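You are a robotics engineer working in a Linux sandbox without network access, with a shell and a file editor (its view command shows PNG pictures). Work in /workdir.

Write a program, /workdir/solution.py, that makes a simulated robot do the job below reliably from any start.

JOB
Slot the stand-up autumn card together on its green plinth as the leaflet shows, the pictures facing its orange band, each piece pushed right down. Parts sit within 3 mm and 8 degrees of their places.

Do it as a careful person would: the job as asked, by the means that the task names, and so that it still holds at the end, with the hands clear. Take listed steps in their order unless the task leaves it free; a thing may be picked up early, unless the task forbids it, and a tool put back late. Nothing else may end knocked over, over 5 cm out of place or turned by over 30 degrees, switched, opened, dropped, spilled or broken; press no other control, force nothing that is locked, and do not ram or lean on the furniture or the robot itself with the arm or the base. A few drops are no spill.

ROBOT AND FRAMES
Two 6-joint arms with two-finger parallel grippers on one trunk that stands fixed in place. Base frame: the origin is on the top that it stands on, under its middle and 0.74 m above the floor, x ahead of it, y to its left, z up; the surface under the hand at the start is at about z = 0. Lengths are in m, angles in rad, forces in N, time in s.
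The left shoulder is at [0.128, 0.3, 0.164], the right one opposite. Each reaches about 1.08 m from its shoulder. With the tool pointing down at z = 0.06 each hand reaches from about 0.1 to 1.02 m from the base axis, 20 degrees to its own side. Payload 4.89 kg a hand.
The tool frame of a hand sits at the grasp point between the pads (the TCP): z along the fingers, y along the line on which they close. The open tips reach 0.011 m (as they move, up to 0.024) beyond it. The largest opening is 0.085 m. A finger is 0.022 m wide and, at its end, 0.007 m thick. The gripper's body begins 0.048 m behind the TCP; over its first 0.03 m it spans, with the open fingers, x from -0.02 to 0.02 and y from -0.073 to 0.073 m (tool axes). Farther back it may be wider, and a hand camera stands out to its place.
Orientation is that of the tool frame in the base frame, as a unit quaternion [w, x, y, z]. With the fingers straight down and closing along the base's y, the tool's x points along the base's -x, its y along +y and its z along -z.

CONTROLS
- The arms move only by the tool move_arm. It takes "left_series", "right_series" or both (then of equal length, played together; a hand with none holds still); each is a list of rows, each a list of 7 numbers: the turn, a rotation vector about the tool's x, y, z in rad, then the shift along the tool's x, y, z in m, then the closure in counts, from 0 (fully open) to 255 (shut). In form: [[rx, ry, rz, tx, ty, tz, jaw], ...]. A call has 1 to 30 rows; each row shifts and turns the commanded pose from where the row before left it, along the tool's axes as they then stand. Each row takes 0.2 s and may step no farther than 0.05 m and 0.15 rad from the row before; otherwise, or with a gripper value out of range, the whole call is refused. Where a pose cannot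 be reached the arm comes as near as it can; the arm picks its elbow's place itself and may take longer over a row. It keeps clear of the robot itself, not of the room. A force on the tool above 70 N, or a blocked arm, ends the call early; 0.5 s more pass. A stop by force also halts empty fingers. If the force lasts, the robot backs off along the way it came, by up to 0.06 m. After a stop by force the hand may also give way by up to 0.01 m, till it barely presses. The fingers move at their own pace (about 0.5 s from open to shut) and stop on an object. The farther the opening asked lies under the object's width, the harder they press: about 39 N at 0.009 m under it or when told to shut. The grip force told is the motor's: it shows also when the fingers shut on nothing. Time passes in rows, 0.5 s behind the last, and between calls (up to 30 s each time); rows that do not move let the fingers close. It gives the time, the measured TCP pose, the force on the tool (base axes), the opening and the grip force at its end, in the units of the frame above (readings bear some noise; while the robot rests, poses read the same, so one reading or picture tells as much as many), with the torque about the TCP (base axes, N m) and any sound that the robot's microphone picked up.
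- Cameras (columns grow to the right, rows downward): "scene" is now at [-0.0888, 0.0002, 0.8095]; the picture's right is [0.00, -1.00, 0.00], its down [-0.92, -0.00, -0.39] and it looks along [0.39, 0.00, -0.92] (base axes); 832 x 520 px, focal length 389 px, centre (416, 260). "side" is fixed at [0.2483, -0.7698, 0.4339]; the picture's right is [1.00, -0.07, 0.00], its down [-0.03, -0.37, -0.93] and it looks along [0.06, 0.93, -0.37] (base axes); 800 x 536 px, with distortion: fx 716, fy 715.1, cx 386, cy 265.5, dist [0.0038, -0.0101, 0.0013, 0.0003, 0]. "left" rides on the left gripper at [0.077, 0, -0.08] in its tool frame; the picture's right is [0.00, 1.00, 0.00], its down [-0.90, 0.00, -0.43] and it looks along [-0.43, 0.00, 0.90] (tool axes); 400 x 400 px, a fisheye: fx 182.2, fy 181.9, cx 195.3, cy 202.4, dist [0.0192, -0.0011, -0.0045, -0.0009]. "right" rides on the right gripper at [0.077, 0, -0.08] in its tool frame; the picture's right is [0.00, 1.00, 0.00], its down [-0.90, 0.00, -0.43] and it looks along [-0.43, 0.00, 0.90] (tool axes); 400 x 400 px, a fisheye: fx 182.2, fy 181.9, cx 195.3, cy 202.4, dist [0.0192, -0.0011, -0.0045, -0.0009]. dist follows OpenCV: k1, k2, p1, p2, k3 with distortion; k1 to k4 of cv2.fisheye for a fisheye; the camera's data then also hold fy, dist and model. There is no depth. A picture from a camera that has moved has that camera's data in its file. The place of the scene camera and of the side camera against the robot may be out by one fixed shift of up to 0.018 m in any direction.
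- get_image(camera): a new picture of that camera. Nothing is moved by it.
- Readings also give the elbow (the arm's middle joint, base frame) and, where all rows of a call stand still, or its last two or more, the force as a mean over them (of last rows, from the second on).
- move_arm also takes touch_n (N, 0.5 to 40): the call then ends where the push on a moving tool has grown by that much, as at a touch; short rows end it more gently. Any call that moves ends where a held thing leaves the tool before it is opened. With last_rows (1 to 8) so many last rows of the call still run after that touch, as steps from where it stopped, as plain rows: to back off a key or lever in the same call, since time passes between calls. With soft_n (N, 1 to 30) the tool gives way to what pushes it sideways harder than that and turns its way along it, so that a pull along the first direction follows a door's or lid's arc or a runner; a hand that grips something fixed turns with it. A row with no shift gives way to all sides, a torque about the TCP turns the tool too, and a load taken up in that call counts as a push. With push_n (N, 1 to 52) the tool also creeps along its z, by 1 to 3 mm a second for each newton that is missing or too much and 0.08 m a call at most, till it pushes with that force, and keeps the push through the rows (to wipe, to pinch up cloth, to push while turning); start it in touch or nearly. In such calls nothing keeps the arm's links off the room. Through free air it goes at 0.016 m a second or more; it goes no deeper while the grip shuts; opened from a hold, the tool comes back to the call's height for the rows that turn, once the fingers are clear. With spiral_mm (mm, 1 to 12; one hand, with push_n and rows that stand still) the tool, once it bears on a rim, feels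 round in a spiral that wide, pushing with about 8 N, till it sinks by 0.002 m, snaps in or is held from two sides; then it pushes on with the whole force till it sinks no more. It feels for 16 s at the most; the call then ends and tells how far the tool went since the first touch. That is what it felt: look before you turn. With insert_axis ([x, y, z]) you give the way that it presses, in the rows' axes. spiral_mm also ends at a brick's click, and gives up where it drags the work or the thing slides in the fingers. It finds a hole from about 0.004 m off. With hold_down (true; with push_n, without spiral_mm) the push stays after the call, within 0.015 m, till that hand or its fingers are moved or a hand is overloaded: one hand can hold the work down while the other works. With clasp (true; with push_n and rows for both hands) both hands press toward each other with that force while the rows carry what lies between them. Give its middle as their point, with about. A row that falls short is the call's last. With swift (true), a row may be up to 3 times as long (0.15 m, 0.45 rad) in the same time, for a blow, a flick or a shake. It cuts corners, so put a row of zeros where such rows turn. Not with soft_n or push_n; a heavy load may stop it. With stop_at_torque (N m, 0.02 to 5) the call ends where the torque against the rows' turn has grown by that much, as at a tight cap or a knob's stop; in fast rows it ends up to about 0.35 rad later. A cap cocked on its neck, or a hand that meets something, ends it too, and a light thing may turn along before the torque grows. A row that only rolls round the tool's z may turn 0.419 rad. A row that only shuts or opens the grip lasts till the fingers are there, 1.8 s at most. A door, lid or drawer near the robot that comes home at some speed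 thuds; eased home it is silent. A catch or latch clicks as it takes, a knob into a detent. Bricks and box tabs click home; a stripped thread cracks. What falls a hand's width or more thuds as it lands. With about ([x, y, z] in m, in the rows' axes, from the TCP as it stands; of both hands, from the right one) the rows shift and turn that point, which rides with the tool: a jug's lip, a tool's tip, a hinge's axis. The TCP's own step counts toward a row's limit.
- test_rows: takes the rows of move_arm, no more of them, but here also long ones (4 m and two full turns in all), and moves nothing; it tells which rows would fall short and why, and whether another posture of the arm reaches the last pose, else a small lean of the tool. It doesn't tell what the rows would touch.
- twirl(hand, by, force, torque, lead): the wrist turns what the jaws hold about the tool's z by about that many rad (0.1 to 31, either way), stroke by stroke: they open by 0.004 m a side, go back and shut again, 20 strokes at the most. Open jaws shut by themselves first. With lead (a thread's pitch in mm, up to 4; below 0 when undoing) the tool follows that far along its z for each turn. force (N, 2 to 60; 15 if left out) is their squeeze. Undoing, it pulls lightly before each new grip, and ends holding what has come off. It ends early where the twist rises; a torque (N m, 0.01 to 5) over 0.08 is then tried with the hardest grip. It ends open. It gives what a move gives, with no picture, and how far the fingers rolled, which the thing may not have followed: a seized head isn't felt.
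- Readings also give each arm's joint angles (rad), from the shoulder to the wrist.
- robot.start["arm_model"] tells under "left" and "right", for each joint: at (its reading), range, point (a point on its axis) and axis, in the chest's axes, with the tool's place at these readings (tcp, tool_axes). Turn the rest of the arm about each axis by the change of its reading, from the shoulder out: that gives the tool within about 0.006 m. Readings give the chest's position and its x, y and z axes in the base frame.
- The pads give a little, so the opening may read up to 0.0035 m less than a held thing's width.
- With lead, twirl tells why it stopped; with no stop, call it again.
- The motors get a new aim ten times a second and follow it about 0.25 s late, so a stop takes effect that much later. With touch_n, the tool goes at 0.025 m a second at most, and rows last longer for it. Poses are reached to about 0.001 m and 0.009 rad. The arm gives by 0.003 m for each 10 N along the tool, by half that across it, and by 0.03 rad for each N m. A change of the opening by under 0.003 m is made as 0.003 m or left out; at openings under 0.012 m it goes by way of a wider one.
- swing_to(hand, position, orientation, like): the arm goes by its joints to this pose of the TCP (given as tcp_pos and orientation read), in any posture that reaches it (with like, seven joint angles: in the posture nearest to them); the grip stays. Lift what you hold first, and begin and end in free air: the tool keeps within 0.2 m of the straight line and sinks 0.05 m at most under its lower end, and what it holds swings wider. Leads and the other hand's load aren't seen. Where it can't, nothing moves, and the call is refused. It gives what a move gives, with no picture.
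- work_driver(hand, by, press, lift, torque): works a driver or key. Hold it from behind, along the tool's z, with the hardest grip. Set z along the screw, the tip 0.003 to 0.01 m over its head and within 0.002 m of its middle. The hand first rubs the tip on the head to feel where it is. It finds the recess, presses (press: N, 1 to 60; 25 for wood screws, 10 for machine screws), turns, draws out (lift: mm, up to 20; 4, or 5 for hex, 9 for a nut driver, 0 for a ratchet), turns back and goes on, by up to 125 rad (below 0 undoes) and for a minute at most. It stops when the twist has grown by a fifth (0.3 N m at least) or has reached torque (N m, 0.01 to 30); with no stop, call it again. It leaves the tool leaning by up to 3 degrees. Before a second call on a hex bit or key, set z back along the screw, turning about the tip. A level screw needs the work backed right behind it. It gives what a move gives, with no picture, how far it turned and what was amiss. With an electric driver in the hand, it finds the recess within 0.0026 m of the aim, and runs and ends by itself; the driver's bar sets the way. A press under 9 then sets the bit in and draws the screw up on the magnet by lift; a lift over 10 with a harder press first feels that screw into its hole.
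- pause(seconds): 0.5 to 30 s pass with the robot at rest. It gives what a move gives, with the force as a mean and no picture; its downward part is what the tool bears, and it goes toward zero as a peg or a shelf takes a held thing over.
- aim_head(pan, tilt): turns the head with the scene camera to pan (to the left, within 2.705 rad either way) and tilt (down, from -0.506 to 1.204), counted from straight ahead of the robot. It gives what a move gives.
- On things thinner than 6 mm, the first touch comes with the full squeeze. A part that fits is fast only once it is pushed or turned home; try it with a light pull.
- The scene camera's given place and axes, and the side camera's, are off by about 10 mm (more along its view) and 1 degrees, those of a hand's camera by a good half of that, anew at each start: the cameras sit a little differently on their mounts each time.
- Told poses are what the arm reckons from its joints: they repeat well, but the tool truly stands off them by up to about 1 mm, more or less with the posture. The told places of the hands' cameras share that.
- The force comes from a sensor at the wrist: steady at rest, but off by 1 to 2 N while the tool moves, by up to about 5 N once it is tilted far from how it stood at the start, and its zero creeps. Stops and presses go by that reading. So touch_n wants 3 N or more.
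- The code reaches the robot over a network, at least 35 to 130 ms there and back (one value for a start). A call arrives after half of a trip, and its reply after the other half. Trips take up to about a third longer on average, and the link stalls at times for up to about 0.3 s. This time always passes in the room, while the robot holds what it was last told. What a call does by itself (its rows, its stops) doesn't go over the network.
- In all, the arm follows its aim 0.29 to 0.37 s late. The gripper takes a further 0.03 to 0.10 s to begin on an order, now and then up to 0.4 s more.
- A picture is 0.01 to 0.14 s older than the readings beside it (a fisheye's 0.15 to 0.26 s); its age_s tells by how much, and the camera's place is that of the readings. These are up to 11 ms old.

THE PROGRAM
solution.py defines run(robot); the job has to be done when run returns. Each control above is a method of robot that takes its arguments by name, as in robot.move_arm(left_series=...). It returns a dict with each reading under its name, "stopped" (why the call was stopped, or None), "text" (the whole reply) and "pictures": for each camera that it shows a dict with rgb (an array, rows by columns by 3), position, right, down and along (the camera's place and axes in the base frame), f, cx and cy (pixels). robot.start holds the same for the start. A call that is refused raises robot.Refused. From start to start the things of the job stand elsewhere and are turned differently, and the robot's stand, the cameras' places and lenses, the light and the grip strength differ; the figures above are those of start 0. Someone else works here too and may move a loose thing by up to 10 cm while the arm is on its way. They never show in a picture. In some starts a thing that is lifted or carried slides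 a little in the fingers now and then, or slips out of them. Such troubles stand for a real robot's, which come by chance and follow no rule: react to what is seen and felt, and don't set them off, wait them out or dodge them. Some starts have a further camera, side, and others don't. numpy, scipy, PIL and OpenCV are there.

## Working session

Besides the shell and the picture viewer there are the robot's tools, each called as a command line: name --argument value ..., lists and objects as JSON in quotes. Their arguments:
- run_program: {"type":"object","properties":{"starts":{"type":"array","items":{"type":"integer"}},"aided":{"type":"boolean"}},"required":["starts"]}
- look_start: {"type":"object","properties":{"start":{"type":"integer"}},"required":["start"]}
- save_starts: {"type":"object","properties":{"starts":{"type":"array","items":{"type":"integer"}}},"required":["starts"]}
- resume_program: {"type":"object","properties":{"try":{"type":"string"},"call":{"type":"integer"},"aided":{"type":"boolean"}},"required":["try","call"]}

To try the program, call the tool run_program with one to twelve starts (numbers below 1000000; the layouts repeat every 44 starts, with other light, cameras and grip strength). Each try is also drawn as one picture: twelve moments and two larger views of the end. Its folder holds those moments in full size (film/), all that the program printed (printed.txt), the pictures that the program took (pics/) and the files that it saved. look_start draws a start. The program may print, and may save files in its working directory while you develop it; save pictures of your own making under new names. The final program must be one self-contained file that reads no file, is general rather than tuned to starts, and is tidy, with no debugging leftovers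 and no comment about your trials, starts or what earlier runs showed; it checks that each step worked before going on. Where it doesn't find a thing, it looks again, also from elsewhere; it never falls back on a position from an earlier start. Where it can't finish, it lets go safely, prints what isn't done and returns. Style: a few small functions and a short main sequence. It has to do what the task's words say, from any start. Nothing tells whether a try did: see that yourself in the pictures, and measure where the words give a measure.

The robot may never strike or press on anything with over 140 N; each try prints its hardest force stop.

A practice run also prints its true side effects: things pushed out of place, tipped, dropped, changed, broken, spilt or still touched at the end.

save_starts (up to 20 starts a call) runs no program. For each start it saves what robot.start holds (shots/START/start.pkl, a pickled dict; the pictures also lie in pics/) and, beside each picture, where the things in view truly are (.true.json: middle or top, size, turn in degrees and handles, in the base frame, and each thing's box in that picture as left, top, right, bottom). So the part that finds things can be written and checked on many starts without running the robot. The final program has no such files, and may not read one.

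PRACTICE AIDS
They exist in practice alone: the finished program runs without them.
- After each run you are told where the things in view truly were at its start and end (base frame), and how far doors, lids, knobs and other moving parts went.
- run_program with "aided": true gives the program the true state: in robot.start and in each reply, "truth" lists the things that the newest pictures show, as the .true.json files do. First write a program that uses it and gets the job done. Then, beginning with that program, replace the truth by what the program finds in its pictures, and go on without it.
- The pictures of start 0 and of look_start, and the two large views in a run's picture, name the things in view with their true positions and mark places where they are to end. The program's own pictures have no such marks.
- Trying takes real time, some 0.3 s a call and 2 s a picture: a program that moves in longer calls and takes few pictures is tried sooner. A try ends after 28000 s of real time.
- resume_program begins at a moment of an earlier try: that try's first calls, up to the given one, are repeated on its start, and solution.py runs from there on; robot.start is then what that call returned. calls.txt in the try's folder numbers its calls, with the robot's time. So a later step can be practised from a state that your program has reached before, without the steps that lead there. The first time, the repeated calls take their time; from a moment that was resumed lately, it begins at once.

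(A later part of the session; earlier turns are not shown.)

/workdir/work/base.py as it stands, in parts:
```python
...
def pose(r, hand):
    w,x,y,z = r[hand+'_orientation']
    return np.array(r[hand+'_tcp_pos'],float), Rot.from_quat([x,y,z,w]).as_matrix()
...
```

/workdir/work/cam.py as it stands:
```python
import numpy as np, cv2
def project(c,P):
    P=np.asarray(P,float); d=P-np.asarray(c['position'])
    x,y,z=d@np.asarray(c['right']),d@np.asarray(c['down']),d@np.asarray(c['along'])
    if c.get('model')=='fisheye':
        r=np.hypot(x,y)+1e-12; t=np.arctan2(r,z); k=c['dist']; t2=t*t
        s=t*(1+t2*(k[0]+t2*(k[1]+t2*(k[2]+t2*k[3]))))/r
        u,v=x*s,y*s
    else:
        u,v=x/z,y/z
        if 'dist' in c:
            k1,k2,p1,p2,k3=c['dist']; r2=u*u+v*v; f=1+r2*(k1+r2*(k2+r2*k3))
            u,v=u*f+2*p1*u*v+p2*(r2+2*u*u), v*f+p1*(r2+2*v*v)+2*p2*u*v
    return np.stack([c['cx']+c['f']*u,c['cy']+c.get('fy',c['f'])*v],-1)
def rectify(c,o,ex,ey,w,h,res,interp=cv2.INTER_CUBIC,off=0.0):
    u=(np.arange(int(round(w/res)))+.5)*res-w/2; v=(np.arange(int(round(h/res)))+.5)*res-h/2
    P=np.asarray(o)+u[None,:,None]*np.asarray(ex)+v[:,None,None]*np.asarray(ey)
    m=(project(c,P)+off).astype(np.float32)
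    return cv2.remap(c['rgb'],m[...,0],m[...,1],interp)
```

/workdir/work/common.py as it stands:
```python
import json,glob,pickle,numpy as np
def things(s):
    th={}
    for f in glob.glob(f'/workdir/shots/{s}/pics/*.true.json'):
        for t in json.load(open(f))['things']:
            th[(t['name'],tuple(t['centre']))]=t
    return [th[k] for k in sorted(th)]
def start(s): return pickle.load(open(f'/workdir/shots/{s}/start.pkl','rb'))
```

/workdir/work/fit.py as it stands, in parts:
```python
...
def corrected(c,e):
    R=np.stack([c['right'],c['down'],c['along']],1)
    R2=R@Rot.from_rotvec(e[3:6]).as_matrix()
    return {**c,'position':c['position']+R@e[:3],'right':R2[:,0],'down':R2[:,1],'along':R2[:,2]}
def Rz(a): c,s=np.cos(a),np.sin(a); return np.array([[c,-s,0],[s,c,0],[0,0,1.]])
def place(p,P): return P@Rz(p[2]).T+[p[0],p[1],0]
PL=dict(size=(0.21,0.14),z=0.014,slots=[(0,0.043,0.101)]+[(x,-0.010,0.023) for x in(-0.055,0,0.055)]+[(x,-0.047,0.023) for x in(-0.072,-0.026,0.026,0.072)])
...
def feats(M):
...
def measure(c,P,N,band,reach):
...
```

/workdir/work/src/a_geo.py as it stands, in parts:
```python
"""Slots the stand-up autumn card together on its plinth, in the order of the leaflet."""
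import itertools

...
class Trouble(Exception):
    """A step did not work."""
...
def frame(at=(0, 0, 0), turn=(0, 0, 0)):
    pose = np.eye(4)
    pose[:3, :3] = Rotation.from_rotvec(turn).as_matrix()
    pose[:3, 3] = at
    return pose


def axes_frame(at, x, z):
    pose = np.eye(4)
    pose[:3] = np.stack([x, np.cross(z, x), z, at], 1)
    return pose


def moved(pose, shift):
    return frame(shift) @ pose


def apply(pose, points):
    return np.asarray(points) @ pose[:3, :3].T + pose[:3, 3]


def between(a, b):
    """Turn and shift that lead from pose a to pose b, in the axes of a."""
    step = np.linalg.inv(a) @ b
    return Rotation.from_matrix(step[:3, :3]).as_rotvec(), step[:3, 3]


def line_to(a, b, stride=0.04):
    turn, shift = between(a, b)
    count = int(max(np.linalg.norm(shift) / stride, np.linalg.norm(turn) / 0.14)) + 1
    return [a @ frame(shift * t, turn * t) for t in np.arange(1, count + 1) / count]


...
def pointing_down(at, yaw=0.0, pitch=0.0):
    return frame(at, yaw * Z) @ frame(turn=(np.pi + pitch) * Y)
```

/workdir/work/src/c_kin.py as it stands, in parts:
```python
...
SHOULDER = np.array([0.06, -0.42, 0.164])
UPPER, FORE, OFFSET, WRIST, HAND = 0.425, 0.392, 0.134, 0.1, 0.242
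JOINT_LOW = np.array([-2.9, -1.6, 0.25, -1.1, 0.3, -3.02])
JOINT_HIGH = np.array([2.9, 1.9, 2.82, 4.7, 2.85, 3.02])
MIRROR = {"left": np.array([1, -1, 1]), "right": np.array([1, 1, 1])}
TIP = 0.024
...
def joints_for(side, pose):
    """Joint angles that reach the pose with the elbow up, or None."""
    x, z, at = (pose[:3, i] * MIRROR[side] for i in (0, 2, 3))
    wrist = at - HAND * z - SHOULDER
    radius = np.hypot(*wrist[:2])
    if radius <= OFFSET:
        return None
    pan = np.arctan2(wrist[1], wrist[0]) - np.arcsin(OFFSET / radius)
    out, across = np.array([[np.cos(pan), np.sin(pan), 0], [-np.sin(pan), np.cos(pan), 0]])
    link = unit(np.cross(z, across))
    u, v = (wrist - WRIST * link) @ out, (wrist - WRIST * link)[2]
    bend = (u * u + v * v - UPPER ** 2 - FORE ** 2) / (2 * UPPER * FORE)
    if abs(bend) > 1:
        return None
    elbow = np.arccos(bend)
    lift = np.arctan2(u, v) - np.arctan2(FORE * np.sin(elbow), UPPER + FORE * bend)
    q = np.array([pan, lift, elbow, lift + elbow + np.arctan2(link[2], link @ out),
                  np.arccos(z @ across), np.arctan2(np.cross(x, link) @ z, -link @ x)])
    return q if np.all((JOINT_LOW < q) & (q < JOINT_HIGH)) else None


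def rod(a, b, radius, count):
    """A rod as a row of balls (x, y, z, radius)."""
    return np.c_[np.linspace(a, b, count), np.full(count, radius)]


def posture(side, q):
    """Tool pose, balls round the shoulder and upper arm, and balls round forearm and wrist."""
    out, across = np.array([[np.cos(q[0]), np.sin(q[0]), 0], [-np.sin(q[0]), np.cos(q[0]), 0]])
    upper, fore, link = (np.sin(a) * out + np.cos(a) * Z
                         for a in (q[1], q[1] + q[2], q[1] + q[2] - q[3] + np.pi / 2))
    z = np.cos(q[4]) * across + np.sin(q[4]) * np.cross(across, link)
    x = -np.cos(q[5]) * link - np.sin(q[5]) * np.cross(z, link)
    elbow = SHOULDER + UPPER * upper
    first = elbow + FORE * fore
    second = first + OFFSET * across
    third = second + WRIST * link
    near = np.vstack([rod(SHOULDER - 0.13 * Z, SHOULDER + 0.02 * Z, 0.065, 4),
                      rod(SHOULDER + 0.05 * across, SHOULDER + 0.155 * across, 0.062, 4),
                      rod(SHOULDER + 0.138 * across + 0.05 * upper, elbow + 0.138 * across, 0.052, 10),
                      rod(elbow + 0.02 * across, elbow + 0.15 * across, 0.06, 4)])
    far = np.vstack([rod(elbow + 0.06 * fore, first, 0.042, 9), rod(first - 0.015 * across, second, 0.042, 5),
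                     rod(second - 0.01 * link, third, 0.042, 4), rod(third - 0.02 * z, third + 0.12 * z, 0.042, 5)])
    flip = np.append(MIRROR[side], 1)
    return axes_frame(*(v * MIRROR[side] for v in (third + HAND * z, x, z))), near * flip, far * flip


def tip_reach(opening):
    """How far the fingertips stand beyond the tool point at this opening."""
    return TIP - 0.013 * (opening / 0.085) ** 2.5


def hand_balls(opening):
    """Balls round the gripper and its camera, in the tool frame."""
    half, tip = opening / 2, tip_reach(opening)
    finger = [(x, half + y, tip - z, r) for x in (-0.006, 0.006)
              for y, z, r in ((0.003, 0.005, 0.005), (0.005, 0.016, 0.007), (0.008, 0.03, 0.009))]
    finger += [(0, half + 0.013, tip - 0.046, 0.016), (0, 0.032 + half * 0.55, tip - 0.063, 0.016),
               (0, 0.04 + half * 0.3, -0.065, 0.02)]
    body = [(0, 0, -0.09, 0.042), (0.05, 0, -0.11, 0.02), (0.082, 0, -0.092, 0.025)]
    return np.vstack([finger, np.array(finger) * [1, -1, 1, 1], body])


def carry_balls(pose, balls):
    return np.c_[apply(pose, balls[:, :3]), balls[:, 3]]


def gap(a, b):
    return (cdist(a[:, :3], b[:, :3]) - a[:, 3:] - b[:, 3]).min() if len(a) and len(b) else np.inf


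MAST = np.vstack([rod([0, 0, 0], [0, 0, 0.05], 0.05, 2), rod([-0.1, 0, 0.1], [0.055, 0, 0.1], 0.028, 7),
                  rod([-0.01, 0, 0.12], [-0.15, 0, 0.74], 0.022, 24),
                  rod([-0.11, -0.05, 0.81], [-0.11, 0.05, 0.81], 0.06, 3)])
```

```bash
cd /workdir; cat > work/cal2.py <<'E'
import sys; sys.path.insert(0,'work')
from fit import *; import pickle
from base import pose
np.set_printoptions(precision=2,suppress=True,linewidth=160)
L=pickle.load(open('runs/006_start6/log.pkl','rb'))
print(L[0][3]['right_orientation'],L[0][3]['right_tcp_pos'],L[0][2]['position'].tolist(),L[0][2]['right'].tolist())
M=np.array([[0,-0.9026,-0.4305],[1,0,0],[0,-0.4305,0.9026]])
def variant(l,k):
    c=l[2]; p,R=pose(l[3],'right')
    Rc=np.stack([c['right'],c['down'],c['along']],1)
    if k==0: return c
    if k==1: R=Rc@M.T
    A=R@M
    return {**c,'position':p+R@[0.077,0,-0.08],'right':A[:,0],'down':A[:,1],'along':A[:,2]}
F=feats(PL)
def meas(c,p,reach):
    P=place(p,F[:,:3]);N=F[:,3:6]@Rz(p[2]).T
    q,n,off,rel=measure(c,P,N,F[:,6],reach)
    ok=(rel>0.08)&~((q[:,1]>240)&(np.abs(q[:,0]-196)>50))
    return q,n,off,ok
for k in range(3):
    cams=[variant(l,k) for l in L[:12]]
    x=np.r_[0.312,0.058,np.radians(41),np.zeros(6)]
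    for reach in(0.012,0.008,0.004,0.002,0.0015):
        ms=[meas(corrected(c,x[3:]),x[:3],reach) for c in cams]
        def res(x):
            return np.concatenate([(((project(corrected(c,x[3:]),place(x[:3],F[:,:3]))-q)*n).sum(1))[ok] for c,(q,n,off,ok) in zip(cams,ms)])
        r=least_squares(res,x,loss='soft_l1',f_scale=0.3,x_scale=[1e-3,1e-3,1e-2]+[1e-3]*3+[1e-2]*3); x=r.x
    print(k,x[:2]*1e3,np.degrees(x[2]),x[3:6]*1e3,np.degrees(x[6:]),np.median(np.abs(r.fun)),len(r.fun))
    out=[]
    for c,(q,n,off,ok) in zip(cams,ms):
        cc=corrected(c,x[3:])
        r=least_squares(lambda p:(((project(cc,place(p,F[:,:3]))-q)*n).sum(1))[ok],x[:3],loss='soft_l1',f_scale=0.3,x_scale=[1e-3,1e-3,1e-2])
        out.append((r.x-x[:3])*1e3)
    print(np.array(out).T, np.std(out,0))
print([(pose(l[3],'right')[0].round(3).tolist()) for l in L[:12]])
E
python work/cal2.py
```

```text
[-0.002, 0.001, 1.0, -0.004] [0.3068, 0.0566, 0.1052] [0.2295, 0.0569, 0.1844] [-0.0015, 1.0, -0.0072]
0 [311.16  57.36] 40.68108997431709 [-1.49 -7.96  0.26] [ 0.04 -0.1  -0.22] 0.16284128171851162 1872
[[-0.28  0.06  0.12  0.06 -0.01 -0.3  -0.11 -0.24  0.18  0.24 -0.01  0.45]
 [ 0.1   0.11 -0.11 -0.07  0.05  0.25  0.07 -0.01 -0.07 -0.5  -0.05  0.31]
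 [ 0.25 -0.63 -0.94 -0.25 -0.36  0.24  1.77  0.85  0.56  0.96 -1.17  0.56]] [0.21 0.2  0.82]
1 [311.55  57.9 ] 41.12175569496957 [-2.04 -7.86  0.91] [ 0.16  0.12 -0.61] 0.14412334648152697 1872
[[-0.1   0.05 -0.09  0.24  0.05  0.06 -0.03 -0.37  0.08  0.26 -0.06 -0.03]
 [-0.12  0.2  -0.01 -0.14  0.06  0.03  0.03  0.05  0.07 -0.27 -0.1   0.19]
 [ 0.7  -0.36 -1.04 -0.46  0.    0.59  1.83  0.62  0.7   0.7  -0.85 -0.03]] [0.16 0.13 0.77]
2 [311.55  57.79] 41.269315980298 [-2.56 -7.82  0.89] [ 0.16  0.28 -0.86] 0.1497863850185843 1871
[[-0.17  0.01 -0.    0.14 -0.05  0.07 -0.19 -0.5   0.19  0.4   0.03  0.07]
 [-0.08  0.06 -0.07 -0.02 -0.11  0.13 -0.16  0.02  0.2  -0.16 -0.04  0.22]
 [-0.22  1.28 -1.61  0.48 -0.5   1.03  1.99  0.01  0.95  0.54 -1.34 -0.54]] [0.21 0.12 1.03]
[[0.307, 0.057, 0.105], [0.309, 0.056, 0.105], [0.311, 0.053, 0.106], [0.315, 0.053, 0.106], [0.316, 0.057, 0.105], [0.308, 0.058, 0.106], [0.309, 0.062, 0.106], [0.31, 0.063, 0.106], [0.321, 0.048, 0.069], [0.335, 0.032, 0.059], [0.321, 0.065, 0.07], [0.338, 0.081, 0.058]]
```

```bash
cd /workdir/work; cat > src/b_kit.py <<'E'


# ---------------------------------------------------------------- the kit
# Boards and pieces have x to the right, y to the back and z up, seen from their front.

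THICK, SEAT = 0.003, 0.005


def mirrored(half):
    return half + [(-x, z) for x, z in reversed(half) if x]


def on_foot(right, left=None):
    """Outline of a small piece from the right and left side of its picture, each from below."""
    foot = [(9.5, 0), (11, 1.5), (11, 9), (14, 9), (14, 17)]
    return foot + right + [(-x, z) for x, z in reversed(foot + (left or right)) if x]


OUTLINES = {
    "acorn": on_foot([(6, 17), (12, 26), (13, 36), (8, 43), (2, 44), (0, 48)]),
    "pumpkin": on_foot([(20, 21), (23, 32), (18, 43), (4, 46), (0, 53)]),
    "toadstool": on_foot([(6, 17), (6, 30), (19.5, 30), (15, 45), (0, 52)]),
    "birch": on_foot([(3, 17), (3, 28), (22, 33), (25, 50), (0, 82)]),
    "maple": on_foot([(3, 17), (3, 30), (20, 32), (28, 50), (0, 77)]),
    "beech": on_foot([(3, 17), (3, 30), (15, 45), (17, 60), (0, 84)]),
    "backdrop": mirrored([(49, 0), (50, 1), (50, 9), (95, 9), (95, 95), (83.2, 95), (81.7, 93), (81.7, 60),
                          (78.3, 60), (78.3, 93), (76.8, 95)]),
    "tree": [(-36, 0), (-3, 0), (-1.7, 2), (-1.7, 51), (1.7, 51), (1.7, 2), (3, 0), (25, 0), (25, 85), (15, 110),
             (-5, 116), (-21, 116), (-22.3, 114), (-22.3, 104), (-25.7, 104), (-25.7, 114), (-27, 116), (-36, 116)],
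    "banner": mirrored([(76.8, 0), (78.3, 2), (78.3, 12), (81.7, 12), (81.7, 2), (83.2, 0), (98, 0), (92, 15),
                        (98, 30)]),
}

# The leaflet's steps: piece, its place on the plinth, its turn there, and the height at which its foot meets its slot.
STEPS = [("acorn", (-0.072, -0.047, SEAT), 0, 0.014), ("acorn", (0.072, -0.047, SEAT), 0, 0.014),
         ("pumpkin", (-0.026, -0.047, SEAT), 0, 0.014), ("toadstool", (0.026, -0.047, SEAT), 0, 0.014),
         ("birch", (-0.055, -0.01, SEAT), 0, 0.014), ("maple", (0, -0.01, SEAT), 0, 0.014),
         ("beech", (0.055, -0.01, SEAT), 0, 0.014), ("backdrop", (0, 0.043, SEAT), 0, 0.014),
         ("tree", (-0.08, 0.043, 0.014), np.pi / 2, 0.1), ("tree", (0.08, 0.043, 0.014), np.pi / 2, 0.1),
         ("banner", (0, 0.019, 0.106), 0, 0.13)]


class Board:
    """The plinth or a holder: a flat block with slots (x, y, length) along its x."""

    def __init__(self, name, size, top, slots):
        self.name, self.size, self.top, self.slots = name, np.array(size), top, slots
        self.pose = None


class Piece:
    """A cut-out; its origin is at its foot. It stands on a board, at a place in that board's frame."""

    def __init__(self, name, goal, turn, entry):
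        self.name, self.goal, self.entry = name, frame(goal, turn * Z), entry
        self.outline = np.array(OUTLINES[name]) / 1000
        self.height = self.outline[:, 1].max()
        self.board = self.place = None
        low, high = self.outline.min(0) + 0.004, self.outline.max(0) - 0.004
        xs, zs = (np.linspace(a, b, int((b - a) / 0.012) + 2) for a, b in zip(low, high))
        self.balls = np.array([(x, 0, z, 0.005) for x in xs for z in zs])

    @property
    def pose(self):
        return self.board.pose @ self.place


def make_boards():
    slots = [(0, 0.043, 0.1006)] + [(x, y, 0.0226) for _, (x, y, _), _, _ in STEPS[:7]]
    return [Board("plinth", (0.21, 0.14), 0.014, slots),
            Board("small holder", (0.156, 0.184), 0.015, [(0, y, 0.146) for y in (-0.07, 0, 0.07)]),
            Board("large holder", (0.23, 0.224), 0.015, [(0, y, 0.22) for y in (-0.09, -0.03, 0.03, 0.09)])]
E
python - <<'E'
import re
s=open('/workdir/work/src/c_kin.py').read()
s=s.replace('''    q = np.array([pan, lift, elbow, lift + elbow + np.arctan2(link[2], link @ out),
                  np.arccos(z @ across), np.arctan2(np.cross(x, link) @ z, -link @ x)])
    return q if np.all((JOINT_LOW < q) & (q < JOINT_HIGH)) else None
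''','''    return np.array([pan, lift, elbow, lift + elbow + np.arctan2(link[2], link @ out),
                     np.arccos(z @ across), np.arctan2(np.cross(x, link) @ z, -link @ x)])
''')
open('/workdir/work/src/c_kin.py','w').write(s)
E
cat > lib.py <<'E'
import glob
def source(upto='z'):
    return ''.join(open(f).read() for f in sorted(glob.glob('/workdir/work/src/*.py')) if f.split('/')[-1][0]<=upto)
E
cat > feas.py <<'E'
import sys; sys.path.insert(0,'/workdir/work')
from lib import source; exec(source('c'))
from common import things
np.set_printoptions(precision=3,suppress=True,linewidth=160)
HOME={'small holder':[('acorn',-0.036,-0.07),('toadstool',-0.036,0),('acorn',0.04,0),('birch',-0.036,0.07),('beech',0.04,0.07)],
      'large holder':[('pumpkin',-0.045,-0.09),('maple',0.045,-0.09),('banner',0,-0.03),('tree',-0.05,0.03),('tree',0.05,0.03),('backdrop',0,0.09)]}
def world(s):
    T=things(s); B=make_boards(); P=[Piece(*st) for st in STEPS]
    pick=lambda n:[t for t in T if n in t['name']]
    for b,n in zip(B,('plinth','small slotted','large slotted')):
        t=pick(n)
        if t: b.pose=frame([*t[0]['centre'][:2],0],np.radians(t[0]['yaw'])*Z)
        else:
            t=pick('toadstool' if 'small' in n else 'banner')[0]; loc=(-0.036,0) if 'small' in n else (0,-0.03)
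            b.pose=frame([*t['centre'][:2],0],np.radians(t['yaw'])*Z)@frame([-loc[0],-loc[1],0])
    for b in B[1:]:
        for n,x,y in HOME[b.name]:
            p=[p for p in P if p.name==n and p.board is None][0]; p.board=b; p.place=frame([x,y,SEAT])
    return B,P
def park(side,bearing):
    at=(SHOULDER*[1,1,0]+[0.33*np.cos(bearing),0.33*np.sin(bearing),0.38])*MIRROR[side]
    return pointing_down(at,(bearing+np.pi)*MIRROR[side][1])
def parts(side,pose,opening,things):
    q=joints_for(side,pose)
    if q is None or not np.all((JOINT_LOW<q)&(q<JOINT_HIGH)): return None
    _,near,far=posture(side,q); hand=carry_balls(pose,hand_balls(opening)); body=np.vstack([near,far,hand])
    return body,dict(self=gap(np.vstack([hand,far[9:]]),near[:18])-0.036,mast=gap(body,MAST)-0.01,things=gap(body,things)-0.004)
if __name__=='__main__':
  PARKS=(0,-0.8,-1.5,-2.1,0.6)
  print([joints_for('right',park('right',b)) for b in PARKS])
  for s in range(44):
    B,P=world(s); line=[]
    for p in P:
        rest=np.vstack([carry_balls(o.pose,o.balls) for o in P if o is not p])
        res=[]
        for side in('left','right'):
            oth='left' if side=='right' else 'right'
            riv=[]
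            for b in PARKS:
                _,n,f=posture(oth,joints_for(oth,park(oth,b))); riv.append(np.vstack([n,f,carry_balls(park(oth,b),hand_balls(0.085))]))
            for lean in(0,0.2,-0.2,0.4,-0.4,0.6,-0.6):
              for flip in(0,np.pi):
                depth=0.014 if p.name=='banner' else 0.02
                grip=pointing_down([0,0,p.height-depth],flip,lean)@frame(-TIP*Z)
                poses=[moved(a@grip,h*Z) for a in(p.pose,B[0].pose@p.goal) for h in(0,0.07,0.14)]
                r=[parts(side,x,0.025,rest) for x in poses]
                if any(x is None for x in r): continue
                own=min(min(x[1].values()) for x in r)
                for b,rv in zip(PARKS,riv):
                    o=min(gap(x[0],rv) for x in r)-0.05
                    res.append((min(own,o),side,lean,b,abs(lean)+0.1*abs(b)))
        ok=[r for r in res if r[0]>0]
        r=min(ok,key=lambda r:r[4]) if ok else max(res)
        line.append(('' if ok else '!%.0f'%(r[0]*1e3))+r[1][0]+('%+.1f'%r[2] if r[2] else '')+('p%.1f'%r[3] if r[3] else ''))
        p.board=B[0]; p.place=p.goal
    print(s,B[0].pose[:2,3],' '.join(line),flush=True)
E
time python feas.py
```

```text
[array([-0.418, -0.446,  1.825,  1.379,  1.571,  2.723]), array([-1.218, -0.446,  1.825,  1.379,  1.571,  2.723]), array([-1.918, -0.446,  1.825,  1.379,  1.571,  2.723]), array([-2.518, -0.446,  1.825,  1.379,  1.571,  2.723]), array([ 0.182, -0.446,  1.825,  1.379,  1.571,  2.723])]
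0 [0.208 0.008] !-3lp-2.1 r+0.4 l+0.2 r r l r l l l l
1 [0.235 0.352] l l-0.2 l l l l+0.2 l+0.4 l+0.6 !-1l+0.4p0.6 !-17l+0.6p0.6 !-22l+0.6p0.6
2 [ 0.332 -0.052] r r l-0.2 l l l r l l l l+0.2
3 [ 0.22  -0.027] l r l+0.4 l l l r l l l l
4 [0.182 0.036] !-1l+0.2p-2.1 r l+0.4 r l l l l l l l
5 [ 0.395 -0.043] r r l+0.2 l l l r l l l l
6 [0.312 0.058] l l l+0.4 l l l l l l l l
7 [ 0.237 -0.044] r+0.4 r+0.4 l+0.2 r+0.2 r l r l l l l
8 [0.34  0.484] l+0.2 l l l l l l l l l l
9 [ 0.235 -0.032] r+0.2 r l r l l r l l l l
10 [0.228 0.015] r+0.2 r+0.2 l+0.6 r r l+0.2 r l l l l+0.2
11 [ 0.216 -0.106] r r l+0.2 l r l r r l r l
12 [ 0.277 -0.038] r r l+0.4 r l l r l l l l+0.2
13 [ 0.208 -0.007] r l l l l l r l l l l
14 [0.297 0.028] r r+0.2 l+0.2 r l l r l l l l
15 [ 0.288 -0.081] r r l r r l r l l l l
16 [0.232 0.058] r r l+0.6 l l l l l l l l+0.2
17 [ 0.292 -0.01 ] r r l+0.4 r l l l l l l l
18 [0.334 0.469] l+0.2 l l l l l l l l l-0.2 !-3l+0.2p0.6
19 [ 0.191 -0.068] r+0.2 r+0.2 l r l l r l l l l
20 [ 0.364 -0.033] r r l l l l r l l l l
21 [ 0.335 -0.048] r+0.2 r+0.2 l+0.2 r l l r l l l l
22 [ 0.262 -0.092] l r l r r l r l l l l
23 [ 0.342 -0.075] r+0.2 r+0.4 l-0.2 r l l r l l l l
24 [ 0.255 -0.044] r r l+0.2 l l l r l l l l
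25 [ 0.21  -0.007] r r l+0.2 l l l r l l l l
26 [ 0.187 -0.051] !-18rp0.6 r+0.2 l+0.2 r l l r l l l l
27 [ 0.15  -0.087] r+0.2 r+0.4 l-0.2p-2.1 r r l r l r l l
28 [ 0.327 -0.044] l r l l l l r l l l l
29 [ 0.337 -0.058] r r l-0.4 r l l r l l l l+0.2
30 [0.283 0.076] r r l-0.4 r l l l l l l l+0.2
31 [ 0.338 -0.05 ] r+0.2 r+0.2 l+0.2 r l l r l l l l
32 [ 0.298 -0.087] r+0.2 r+0.4 l+0.2 r l l r l l l l
33 [ 0.345 -0.049] r+0.2 r+0.4 l+0.4 r r l r l l l l+0.2
34 [ 0.237 -0.048] r+0.2 r+0.2 l-0.2 r l l r l l l l
35 [ 0.259 -0.05 ] r+0.2 r+0.4 l r l l r l l l l
36 [ 0.331 -0.059] r+0.2 l+0.2 l r r l r l l l l
37 [0.291 0.009] l l l-0.2 l l l+0.2 r l l l l
38 [0.261 0.08 ] r r l+0.4 l l l r l l l l
39 [ 0.317 -0.046] l r l+0.2 l l l r l l l l
40 [ 0.335 -0.021] l r l+0.6 l l l r l l l l
41 [ 0.265 -0.036] r r l+0.2 l l l r l l l l
42 [ 0.237 -0.044] r r l+0.2 l l l r l l l l
43 [ 0.196 -0.067] r+0.2 r l r l l r l l l l
real	1m20.505s
user	1m20.446s
sys	0m0.088s
```

```bash
cd /workdir/work; python - <<'E'
s=open('src/c_kin.py').read()
a=s.index('def posture(side, q):'); b=s.index('def tip_reach')
s=s[:a]+'''def arm_balls():
    """Balls round shoulder, upper arm, elbow, forearm and wrist, as weights of the arm's six directions."""
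    up, across, upper, fore, link, ahead = np.eye(6)
    elbow = UPPER * upper
    first = elbow + FORE * fore
    second = first + OFFSET * across
    third = second + WRIST * link
    return np.vstack([rod(-0.13 * up, 0.02 * up, 0.065, 4), rod(0.05 * across, 0.155 * across, 0.062, 4),
                      rod(0.138 * across + 0.05 * upper, elbow + 0.138 * across, 0.052, 10),
                      rod(elbow + 0.02 * across, elbow + 0.15 * across, 0.06, 4),
                      rod(elbow + 0.06 * fore, first, 0.042, 9), rod(first - 0.015 * across, second, 0.042, 5),
                      rod(second - 0.01 * link, third, 0.042, 4),
                      rod(third - 0.02 * ahead, third + 0.12 * ahead, 0.042, 5)])


ARM_BALLS, ROOT, FOREARM_END = arm_balls(), 18, 31


def posture(side, q):
    """The tool's pose and the balls round the arm at these joint angles."""
    out, across = np.array([[np.cos(q[0]), np.sin(q[0]), 0], [-np.sin(q[0]), np.cos(q[0]), 0]])
    upper, fore, link, normal = (np.sin(a) * out + np.cos(a) * Z for a in
                                 (q[1], q[1] + q[2], q[1] + q[2] - q[3] + np.pi / 2, q[1] + q[2] - q[3] + np.pi))
    z = np.cos(q[4]) * across + np.sin(q[4]) * normal
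    x = -np.cos(q[5]) * link - np.sin(q[5]) * (np.cos(q[4]) * normal - np.sin(q[4]) * across)
    at = SHOULDER + UPPER * upper + FORE * fore + OFFSET * across + WRIST * link + HAND * z
    centres = SHOULDER + ARM_BALLS[:, :6] @ [Z, across, upper, fore, link, z]
    return axes_frame(*(v * MIRROR[side] for v in (at, x, z))), np.c_[centres * MIRROR[side], ARM_BALLS[:, 6]]


'''+s[b:]
s=s.replace('def hand_balls(opening)','@functools.cache\ndef hand_balls(opening)')
open('src/c_kin.py','w').write(s)
s=open('src/a_geo.py').read().replace('import itertools','import functools\nimport itertools'); open('src/a_geo.py','w').write(s)
E
cat > feas.py <<'E'
import sys; sys.path.insert(0,'/workdir/work')
from lib import source; exec(source('c'))
from common import things
np.set_printoptions(precision=3,suppress=True,linewidth=160)
HOME={'small holder':[('acorn',-0.036,-0.07),('toadstool',-0.036,0),('acorn',0.04,0),('birch',-0.036,0.07),('beech',0.04,0.07)],
      'large holder':[('pumpkin',-0.045,-0.09),('maple',0.045,-0.09),('banner',0,-0.03),('tree',-0.05,0.03),('tree',0.05,0.03),('backdrop',0,0.09)]}
def world(s):
    T=things(s); B=make_boards(); P=[Piece(*st) for st in STEPS]
    pick=lambda n:[t for t in T if n in t['name']]
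    for b,n in zip(B,('plinth','small slotted','large slotted')):
        t=pick(n)
        if t: b.pose=frame([*t[0]['centre'][:2],0],np.radians(t[0]['yaw'])*Z)
        else:
            t=pick('toadstool' if 'small' in n else 'banner')[0]; loc=(-0.036,0) if 'small' in n else (0,-0.03)
            b.pose=frame([*t['centre'][:2],0],np.radians(t['yaw'])*Z)@frame([-loc[0],-loc[1],0])
    for b in B[1:]:
        for n,x,y in HOME[b.name]:
            p=[p for p in P if p.name==n and p.board is None][0]; p.board=b; p.place=frame([x,y,SEAT])
    return B,P
def park(side,bearing):
    at=(SHOULDER*[1,1,0]+[0.33*np.cos(bearing),0.33*np.sin(bearing),0.38])*MIRROR[side]
    return pointing_down(at,(bearing+np.pi)*MIRROR[side][1])
def parts(side,pose,opening,things):
    q=joints_for(side,pose)
    if q is None or not np.all((JOINT_LOW<q)&(q<JOINT_HIGH)): return None
    p2,arm=posture(side,q); assert np.allclose(p2,pose,atol=1e-6)
    hand=carry_balls(pose,hand_balls(opening)); body=np.vstack([arm,hand])
    return body,dict(self=gap(body[FOREARM_END:],arm[:ROOT])-0.036,mast=gap(body,MAST)-0.01,things=gap(body,things)-0.004)
PARKS=(0,-0.8,-1.5,-2.1,0.6)
RIV={s:[np.vstack([posture(s,joints_for(s,park(s,b)))[1],carry_balls(park(s,b),hand_balls(0.085))]) for b in PARKS] for s in MIRROR}
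def options(B,P,p,ends=(0,1)):
    rest=np.vstack([carry_balls(o.pose,o.balls) for o in P if o is not p]); res=[]
    for side in('left','right'):
        oth='left' if side=='right' else 'right'
        for lean in(0,0.15,-0.15,0.3,-0.3,0.45,-0.45,0.6,-0.6):
          for flip in(0,np.pi):
            depth=0.014 if p.name=='banner' else 0.02
            grip=pointing_down([0,0,p.height-depth],flip,lean)@frame(-TIP*Z)
            poses=[moved((p.pose,B[0].pose@p.goal)[e]@grip,h*Z) for e in ends for h in(0,0.07,0.14)]
            r=[parts(side,x,0.025,rest) for x in poses]
            if any(x is None for x in r): continue
            own=min((v,k+str(i//3)) for i,x in enumerate(r) for k,v in x[1].items())
            for b,rv in zip(PARKS,RIV[oth]):
                o=min((gap(x[0],rv)-0.05,'other%d'%(i//3)) for i,x in enumerate(r))
                m=min(own,o); res.append((m[0],side,lean,b,abs(lean)+0.1*abs(b),m[1]))
    return res
def show(res):
    ok=[r for r in res if r[0]>0]
    r=min(ok,key=lambda r:r[4]) if ok else max(res)
    return ('' if ok else '!%.0f%s:'%(r[0]*1e3,r[5]))+r[1][0]+('%+.2f'%r[2] if r[2] else '')+('p%.1f'%r[3] if r[3] else '')
if __name__=='__main__':
  for s in (0,4,26,1,18,8,10,16,40,27):
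   for swap in (0,1):
    B,P=world(s); line=[]
    if swap:
        P[0].place,P[1].place=P[1].place,P[0].place; P[8].place,P[9].place=P[9].place,P[8].place
    for p in P:
        line.append(show(options(B,P,p)))
        p.board=B[0]; p.place=p.goal
    print(s,B[0].pose[:2,3],' '.join(line),flush=True)
   print([ (t['centre'],t['yaw']) for t in things(s) if t['name']=='leaflet'],B[1].pose[:2,3],B[2].pose[:2,3])
E
time python feas.py
```

```text
0 [0.208 0.008] !-3other0:lp-2.1 r+0.30 l-0.15 r r l r l l l l
0 [0.208 0.008] !-10mast1:r+0.15p0.6 r+0.15 l-0.15 r r l r l l l l
[([0.56, -0.019, 0.133], -88.0)] [ 0.182 -0.237] [0.293 0.283]
4 [0.182 0.036] !-1mast1:l+0.15p-2.1 r l+0.30 r l l l l l l l
4 [0.182 0.036] r+0.30 r l+0.30 r l l l l l l l
[([0.478, -0.043, 0.133], -94.0)] [ 0.215 -0.182] [0.316 0.338]
26 [ 0.187 -0.051] !-18mast1:rp0.6 r+0.15 l+0.30 r l l r l l l l
26 [ 0.187 -0.051] !-9mast1:r+0.15p0.6 r+0.15 l+0.30 r l l r l l l l
[([0.511, -0.101, 0.133], -100.0)] [ 0.258 -0.282] [0.234 0.216]
1 [0.235 0.352] l l-0.15 l l l l+0.15 l+0.30 l+0.45 !-1things0:l+0.30p0.6 !-17things1:l+0.60p0.6 !-22things0:l+0.60p0.6
1 [0.235 0.352] l l-0.15 l l l l+0.15 l+0.30 l+0.45 !-1things0:l+0.45p0.6 !-17things1:l+0.60p0.6 !-22things0:l+0.60p0.6
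[] [0.3   0.119] [0.235 0.635]
18 [0.334 0.469] l+0.15 l l l l l l l l l-0.15 !-2mast1:l+0.30p0.6
18 [0.334 0.469] l !-1self1:l+0.15p0.6 l l l l l l l l-0.15 !-2mast1:l+0.30p0.6
[] [0.239 0.22 ] [0.255 0.745]
8 [0.34  0.484] l+0.15 l l l l l l l l l l
8 [0.34  0.484] l+0.15 l+0.15 l l l l l l l l l
[] [0.283 0.25 ] [0.194 0.729]
10 [0.228 0.015] lp-2.1 r+0.15 l+0.60 r r l+0.15 r l l l l+0.15
10 [0.228 0.015] r+0.15 lp-2.1 l+0.60 r r l+0.15 r l l l l+0.15
[([0.559, 0.066, 0.133], -75.0)] [ 0.19  -0.225] [0.254 0.259]
16 [0.232 0.058] r r l+0.60 l l l l l l l l+0.15
16 [0.232 0.058] r l l+0.60 l l l l l l l l+0.15
[([0.598, 0.046, 0.133], -95.0)] [ 0.265 -0.158] [0.266 0.321]
40 [ 0.335 -0.021] l r l+0.45 l l l r l l l l
40 [ 0.335 -0.021] r l l+0.45 l l l r l l l l
[([0.607, -0.112, 0.133], -93.0)] [ 0.377 -0.238] [0.283 0.239]
27 [ 0.15  -0.087] !-1self0:r-0.15p0.6 r+0.30 l-0.15p-2.1 r r l r l r l l
27 [ 0.15  -0.087] !-10self0:r-0.15p0.6 r+0.30 l-0.15p-2.1 r r l r l r l l
[([0.596, -0.102, 0.133], -88.0)] [ 0.249 -0.311] [0.278 0.202]
real	0m34.996s
user	0m34.627s
sys	0m0.192s
```

```bash
cd /workdir/work; cat > src/d_arm.py <<'E'


# ---------------------------------------------------------------- moving

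WIDE, AJAR, SHUT = 0.085, 0.024, 0.0
OTHER = {"left": "right", "right": "left"}


class Arm:
    """One arm with its last readings, its camera's mount and the balls round what it holds."""

    def __init__(self, robot, side):
        self.robot, self.side, self.reading = robot, side, robot.start
        self.opening, self.load, self.mount = WIDE, np.empty((0, 4)), None

    def read(self, key):
        return np.array(self.reading[f"{self.side}_{key}"])

    @property
    def pose(self):
        return frame(self.read("tcp_pos"), Rotation.from_quat(self.read("orientation")[[1, 2, 3, 0]]).as_rotvec())

    def rows(self, poses):
        jaw = int(round(255 * (1 - self.opening / WIDE)))
        return [[*map(float, np.concatenate(step)), jaw] for step in map(between, [self.pose] + poses, poses)]

    def play(self, poses, **how):
        """Runs through the poses. Returns why the arm stopped early, or None."""
        rows = self.rows(poses)
        for first in range(0, len(rows), 30):
            self.reading = self.robot.move_arm(**{f"{self.side}_series": rows[first:first + 30]}, **how)
            if self.reading["stopped"]:
                return self.reading["stopped"]
        return None

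    def follow(self, poses):
        """Runs through the poses, which have to be free."""
        stopped = self.play(poses)
        if stopped or distance(self.pose, poses[-1]) > 0.008:
            raise Trouble(f"the {self.side} arm did not arrive: {stopped or 'out of reach'}")

    def go(self, pose, stride=0.04):
        self.follow(line_to(self.pose, pose, stride))

    def feel(self, pose, force=4):
        """Goes toward the pose till it touches something. Returns how far short it stopped, or None."""
        return distance(self.pose, pose) if self.play(line_to(self.pose, pose, 0.004), touch_n=force) else None

    def grip(self, opening):
        self.opening = opening
        self.play([self.pose] * 2)

    def reaches(self, poses):
        return "every row is in reach" in self.robot.test_rows(**{f"{self.side}_series": self.rows(poses)})["text"]


class Bench:
    """The robot and what it knows of the kit."""

    def __init__(self, robot):
        self.arms = {side: Arm(robot, side) for side in OTHER}
        self.boards = make_boards()
        self.plinth, *self.holders = self.boards
        self.pieces = [Piece(*step) for step in STEPS]
        self.far_side = 0.38

    def standing(self, but=None):
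        return np.vstack([np.empty((0, 4))] + [carry_balls(piece.pose, piece.balls) for piece in self.pieces
                                               if piece.board and piece is not but])


def body_balls(side, pose, opening, load=()):
    """Balls round arm, hand and load, or None if the joints do not allow the pose."""
    q = joints_for(side, pose)
    if q is None or not np.all((JOINT_LOW < q) & (q < JOINT_HIGH)):
        return None
    return np.vstack([posture(side, q)[1], carry_balls(pose, np.vstack([hand_balls(opening), *load]))])


def leeway(bench, body, things):
    """Spare room round an arm: to itself, the mast, the things, the boards and the leaflet behind them."""
    if body is None:
        return -1.0
    x, _, z, radius = body[FOREARM_END:].T
    behind = np.maximum((bench.far_side - x) * 0.89 + z * 0.45, np.minimum(z - 0.28, 0.63 - x))
    return min(gap(body[FOREARM_END:], body[:ROOT]) - 0.036, gap(body, MAST) - 0.01, gap(body, things) - 0.004,
               (z - radius).min() - 0.016, (behind - radius).min())


def resting_pose(side, bearing):
    at = np.array([SHOULDER[0] + 0.33 * np.cos(bearing), SHOULDER[1] + 0.33 * np.sin(bearing), 0.38])
    return pointing_down(at * MIRROR[side], bearing * MIRROR[side][1] + np.pi / 2)


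BEARINGS = (0, -0.8, 0.6, -1.5, -2.1)
RESTING = {side: [body_balls(side, resting_pose(side, b), WIDE) for b in BEARINGS] for side in OTHER}


def best_rest(side, bodies):
    """Where the other arm is out of the way of these postures: spare room and index of the bearing."""
    rooms = [gap(np.vstack(bodies), other) - 0.05 for other in RESTING[OTHER[side]]]
    index = int(np.argmax(np.minimum(rooms, 0.01)))
    return rooms[index], index


def swing(side, a, b):
    """Poses from a to b with all joints turning evenly."""
    qa, qb = joints_for(side, a), joints_for(side, b)
    for count in itertools.count(max(1, int(np.abs(qb - qa).max() / 0.14))):
        poses = [posture(side, q)[0] for q in np.linspace(qa, qb, count + 1)]
        if all(len(line_to(p, q, 0.045)) == 1 for p, q in zip(poses, poses[1:])):
            return poses[1:]


def routes(arm, goal):
    """Ways to the goal as lists of legs: up, across and down, at growing heights and by way of a resting pose."""
    for via, height in itertools.product((None, 0), (0, 0.2, 0.26, 0.32, 0.38)):
        a, b = (moved(p, max(0, height - p[2, 3]) * Z) for p in (arm.pose, goal))
        if all(joints_for(arm.side, p) is not None for p in (a, b)):
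            stops = [a, b] if via is None else [a, resting_pose(arm.side, via), b]
            across = [p for pair in zip(stops, stops[1:]) for p in swing(arm.side, *pair)]
            yield line_to(arm.pose, a), across, line_to(b, goal)


def travel(bench, arm, goal):
    """Takes the arm to the goal on the lowest way that is clear."""
    other = bench.arms[OTHER[arm.side]]
    rival, things = body_balls(other.side, other.pose, other.opening, [other.load]), bench.standing()
    things[:, 3] += 0.01

    def room(pose):
        body = body_balls(arm.side, pose, arm.opening, [arm.load])
        return -1.0 if body is None else min(leeway(bench, body, things), gap(body, rival) - 0.05)

    needed = min(room(arm.pose), room(goal), 0.002) - 0.002
    best, most = None, -np.inf
    for legs in routes(arm, goal):
        spare = min(room(pose) for leg in legs for pose in leg)
        if spare > most:
            best, most = legs, spare
        if spare >= needed:
            break
    if most < max(needed - 0.012, -0.04):
        raise Trouble(f"no clear way for the {arm.side} arm")
    for leg in best:
        if len(leg) > 1 or distance(arm.pose, leg[-1]) > 0.003:
            arm.follow(leg)


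def make_room(bench, arm, poses):
    """Sends the other arm to a resting pose that leaves these poses free."""
    other = bench.arms[OTHER[arm.side]]
    bodies = [body_balls(arm.side, pose, arm.opening) for pose in poses]
    rest = resting_pose(other.side, BEARINGS[best_rest(arm.side, bodies)[1]])
    if distance(other.pose, rest) > 0.02:
        travel(bench, other, rest)


def view_pose(at, yaw):
    """The pose of a hand that points down and has its camera at this point."""
    return pointing_down(at, yaw) @ frame(-LENS[:3, 3])


def is_free(bench, arm, pose):
    body = body_balls(arm.side, pose, arm.opening, [arm.load])
    return leeway(bench, body, bench.standing()) > 0.003 and best_rest(arm.side, [body])[0] > 0
E
python - <<'E'
s=open('/workdir/work/src/a_geo.py').read()
s=s.replace('''def line_to(''','''def distance(a, b):
    """How far apart two poses are, a turn counted at 0.1 m from its axis."""
    turn, shift = between(a, b)
    return np.hypot(np.linalg.norm(shift), 0.1 * np.linalg.norm(turn))


def line_to(''')
open('/workdir/work/src/a_geo.py','w').write(s)
E
cat > build.py <<'E'
import sys; sys.path.insert(0,'/workdir/work')
from lib import source
upto=sys.argv[1]; s=source(upto)
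for f in sys.argv[2:]: s+='\n\n'+open('/workdir/work/'+f).read()
open('/workdir/solution.py','w').write(s); compile(s,'solution.py','exec'); print(len(s.splitlines()),'lines')
E
cat > aid.py <<'E'
import pickle
np.set_printoptions(precision=2,suppress=True,linewidth=160)
HOME={'small holder':[('acorn',-0.036,-0.07),('toadstool',-0.036,0),('acorn',0.04,0),('birch',-0.036,0.07),('beech',0.04,0.07)],
      'large holder':[('pumpkin',-0.045,-0.09),('maple',0.045,-0.09),('banner',0,-0.03),('tree',-0.05,0.03),('tree',0.05,0.03),('backdrop',0,0.09)]}
def from_truth(bench,T):
    pick=lambda n:[t for t in T if n in t['name']]
    for b,n in zip(bench.boards,('plinth','small slotted','large slotted')):
        t=pick(n)
        if t: b.pose=frame([*t[0]['centre'][:2],0],np.radians(t[0]['yaw'])*Z)
        else:
            for nm,*loc in HOME[b.name]:
                if nm not in('acorn','tree') and pick(nm):
                    t=pick(nm)[0]; b.pose=frame([*t['centre'][:2],0],np.radians(t['yaw'])*Z)@frame([-loc[0],-loc[1],0])
    for b in bench.holders:
        for n,x,y in HOME[b.name]:
            p=[p for p in bench.pieces if p.name==n and p.board is None]
            if p and b.pose is not None: p[0].board=b; p[0].place=frame([x,y,SEAT])
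E
cat > exp7.py <<'E'
def run(robot):
    bench=Bench(robot); log=[]; T=list(robot.start['truth']); L,R=bench.arms['left'],bench.arms['right']
    def shot(arm,tag):
        arm.reading=robot.pause(seconds=0.5)
        r=robot.get_image(camera=arm.side); T[:0]=r['truth']
        log.append((tag,arm.side,r['pictures'][arm.side],{k:v for k,v in arm.reading.items() if k not in('pictures','truth')},r['truth']))
    try:
        for a in (L,R): a.go(moved(a.pose,(0.38-a.pose[2,3])*Z))
        for a in (L,R): travel(bench,a,resting_pose(a.side,0))
        for a,y in((R,-0.2),(R,0.0),(L,0.25),(L,0.55)):
            p=view_pose([0.25,y,0.34],0); make_room(bench,a,[p]); travel(bench,a,p); shot(a,'survey')
        from_truth(bench,T)
        for b in bench.boards: bench.far_side=max(bench.far_side,apply(b.pose,[[x*b.size[0]/2,y*b.size[1]/2,0] for x in(-1,1) for y in(-1,1)])[:,0].max()+0.01)
        for a in (L,R):
            c=bench.plinth.pose[:3,3]
            ps=[view_pose(c+0.23*Z,yaw) for yaw in np.arange(12)*np.pi/6]
            ps=sorted([p for p in ps if is_free(bench,a,p)],key=lambda p:joints_for(a.side,p)[5])
            print(a.side,len(ps))
            if len(ps)<4: continue
            ps=[ps[int(round(i))] for i in np.linspace(0,len(ps)-1,5)]
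            ps=[next(q for q in (p@frame(s),p@frame(np.multiply(s,[1,-1,1])),p) if is_free(bench,a,q)) for p,s in zip(ps,([0,0,0],[0,0.07,0],[0.05,0,-0.03],[0,-0.07,0],[0,0,0]))]
            make_room(bench,a,ps)
            for p in ps: travel(bench,a,p); shot(a,'calib')
        for b in bench.holders:
            a=L if b.pose[1,3]>0 else R; yaw0=np.arctan2(b.pose[1,0],b.pose[0,0])
            for off in(-0.13,-0.05,0.05,0.13):
                ps=[view_pose(apply(b.pose,[0,off,z]),yaw0+k*np.pi/4) for z in(0.24,0.28) for k in(0,4,1,3,5,7,2,6)]
                ps=[p for p in ps if is_free(bench,a,p)]
                if ps: make_room(bench,a,ps[:1]); travel(bench,a,ps[0]); shot(a,b.name)
                else: print('no view',b.name,off)
            for pc in bench.pieces:
                if pc.board is b and pc.name in('pumpkin','toadstool','beech','tree','banner','backdrop'):
                    ps=[pc.pose@pointing_down([0,off,0.16],f) for off in(-0.06,0.06,0) for f in(0,np.pi)]
                    ps=[p for p in ps if is_free(bench,a,p)]
                    if ps: make_room(bench,a,ps[:1]); travel(bench,a,ps[0]); shot(a,pc.name)
                    else: print('no view',pc.name)
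    except Trouble as e: print('TROUBLE',e)
    pickle.dump(log,open('log.pkl','wb')); print(len(log),L.reading['clock'])
E
python build.py d aid.py exp7.py
cat > fake.py <<'E'
# a kinematic stand-in for the robot, to catch slips of the pen before a real try
import sys; sys.path.insert(0,'/workdir/work')
import numpy as np
from scipy.spatial.transform import Rotation as Rot
from common import things,start
class Fake:
    class Refused(Exception): pass
    def __init__(s,n):
        s.start=dict(start(n)); s.start['truth']=things(n); s.r={k:v for k,v in s.start.items() if k!='pictures'}; s.calls=0
    def move_arm(s,**kw):
        s.r=dict(s.r); s.calls+=1
        for h in('left','right'):
            rows=kw.get(h+'_series')
            if rows is None: continue
            assert 1<=len(rows)<=30
            w,x,y,z=s.r[h+'_orientation']; R=Rot.from_quat([x,y,z,w]); p=np.array(s.r[h+'_tcp_pos'])
            for r in rows:
                assert np.linalg.norm(r[:3])<=0.15 and np.linalg.norm(r[3:6])<=0.05 and 0<=r[6]<=255,r
                p=p+R.apply(r[3:6]); R=R*Rot.from_rotvec(r[:3])
            s.r[h+'_tcp_pos']=p.tolist(); s.r[h+'_orientation']=R.as_quat()[[3,0,1,2]].tolist(); s.r['clock']+=0.2*len(rows)+0.5
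        s.r['stopped']=None
        return s.r
    def pause(s,seconds): s.r=dict(s.r); s.r['clock']+=seconds; return s.r
    def test_rows(s,**kw): return {'text':'every row is in reach'}
    def get_image(s,camera): return {'pictures':s.start['pictures'],'truth':[]}
if __name__=='__main__':
    import os; os.chdir('/tmp'); G={}; exec(open('/workdir/solution.py').read(),G)
    for n in map(int,sys.argv[1:]): print('start',n); f=Fake(n); G['run'](f); print(f.calls,'calls')
E
time python fake.py 0 1 8 10 26 5
```

```text
459 lines
start 0
left 12
right 12
29 106.7
36 calls
start 1
left 5
right 1
24 97.8
32 calls
start 8
left 11
right 0
24 97.5
31 calls
start 10
left 12
right 12
no view pumpkin
28 104.9
35 calls
start 26
left 11
right 12
29 107.2
37 calls
start 5
TROUBLE no clear way for the right arm
0 5.1000000000000005
3 calls
real	0m5.263s
user	0m4.975s
sys	0m0.194s
```

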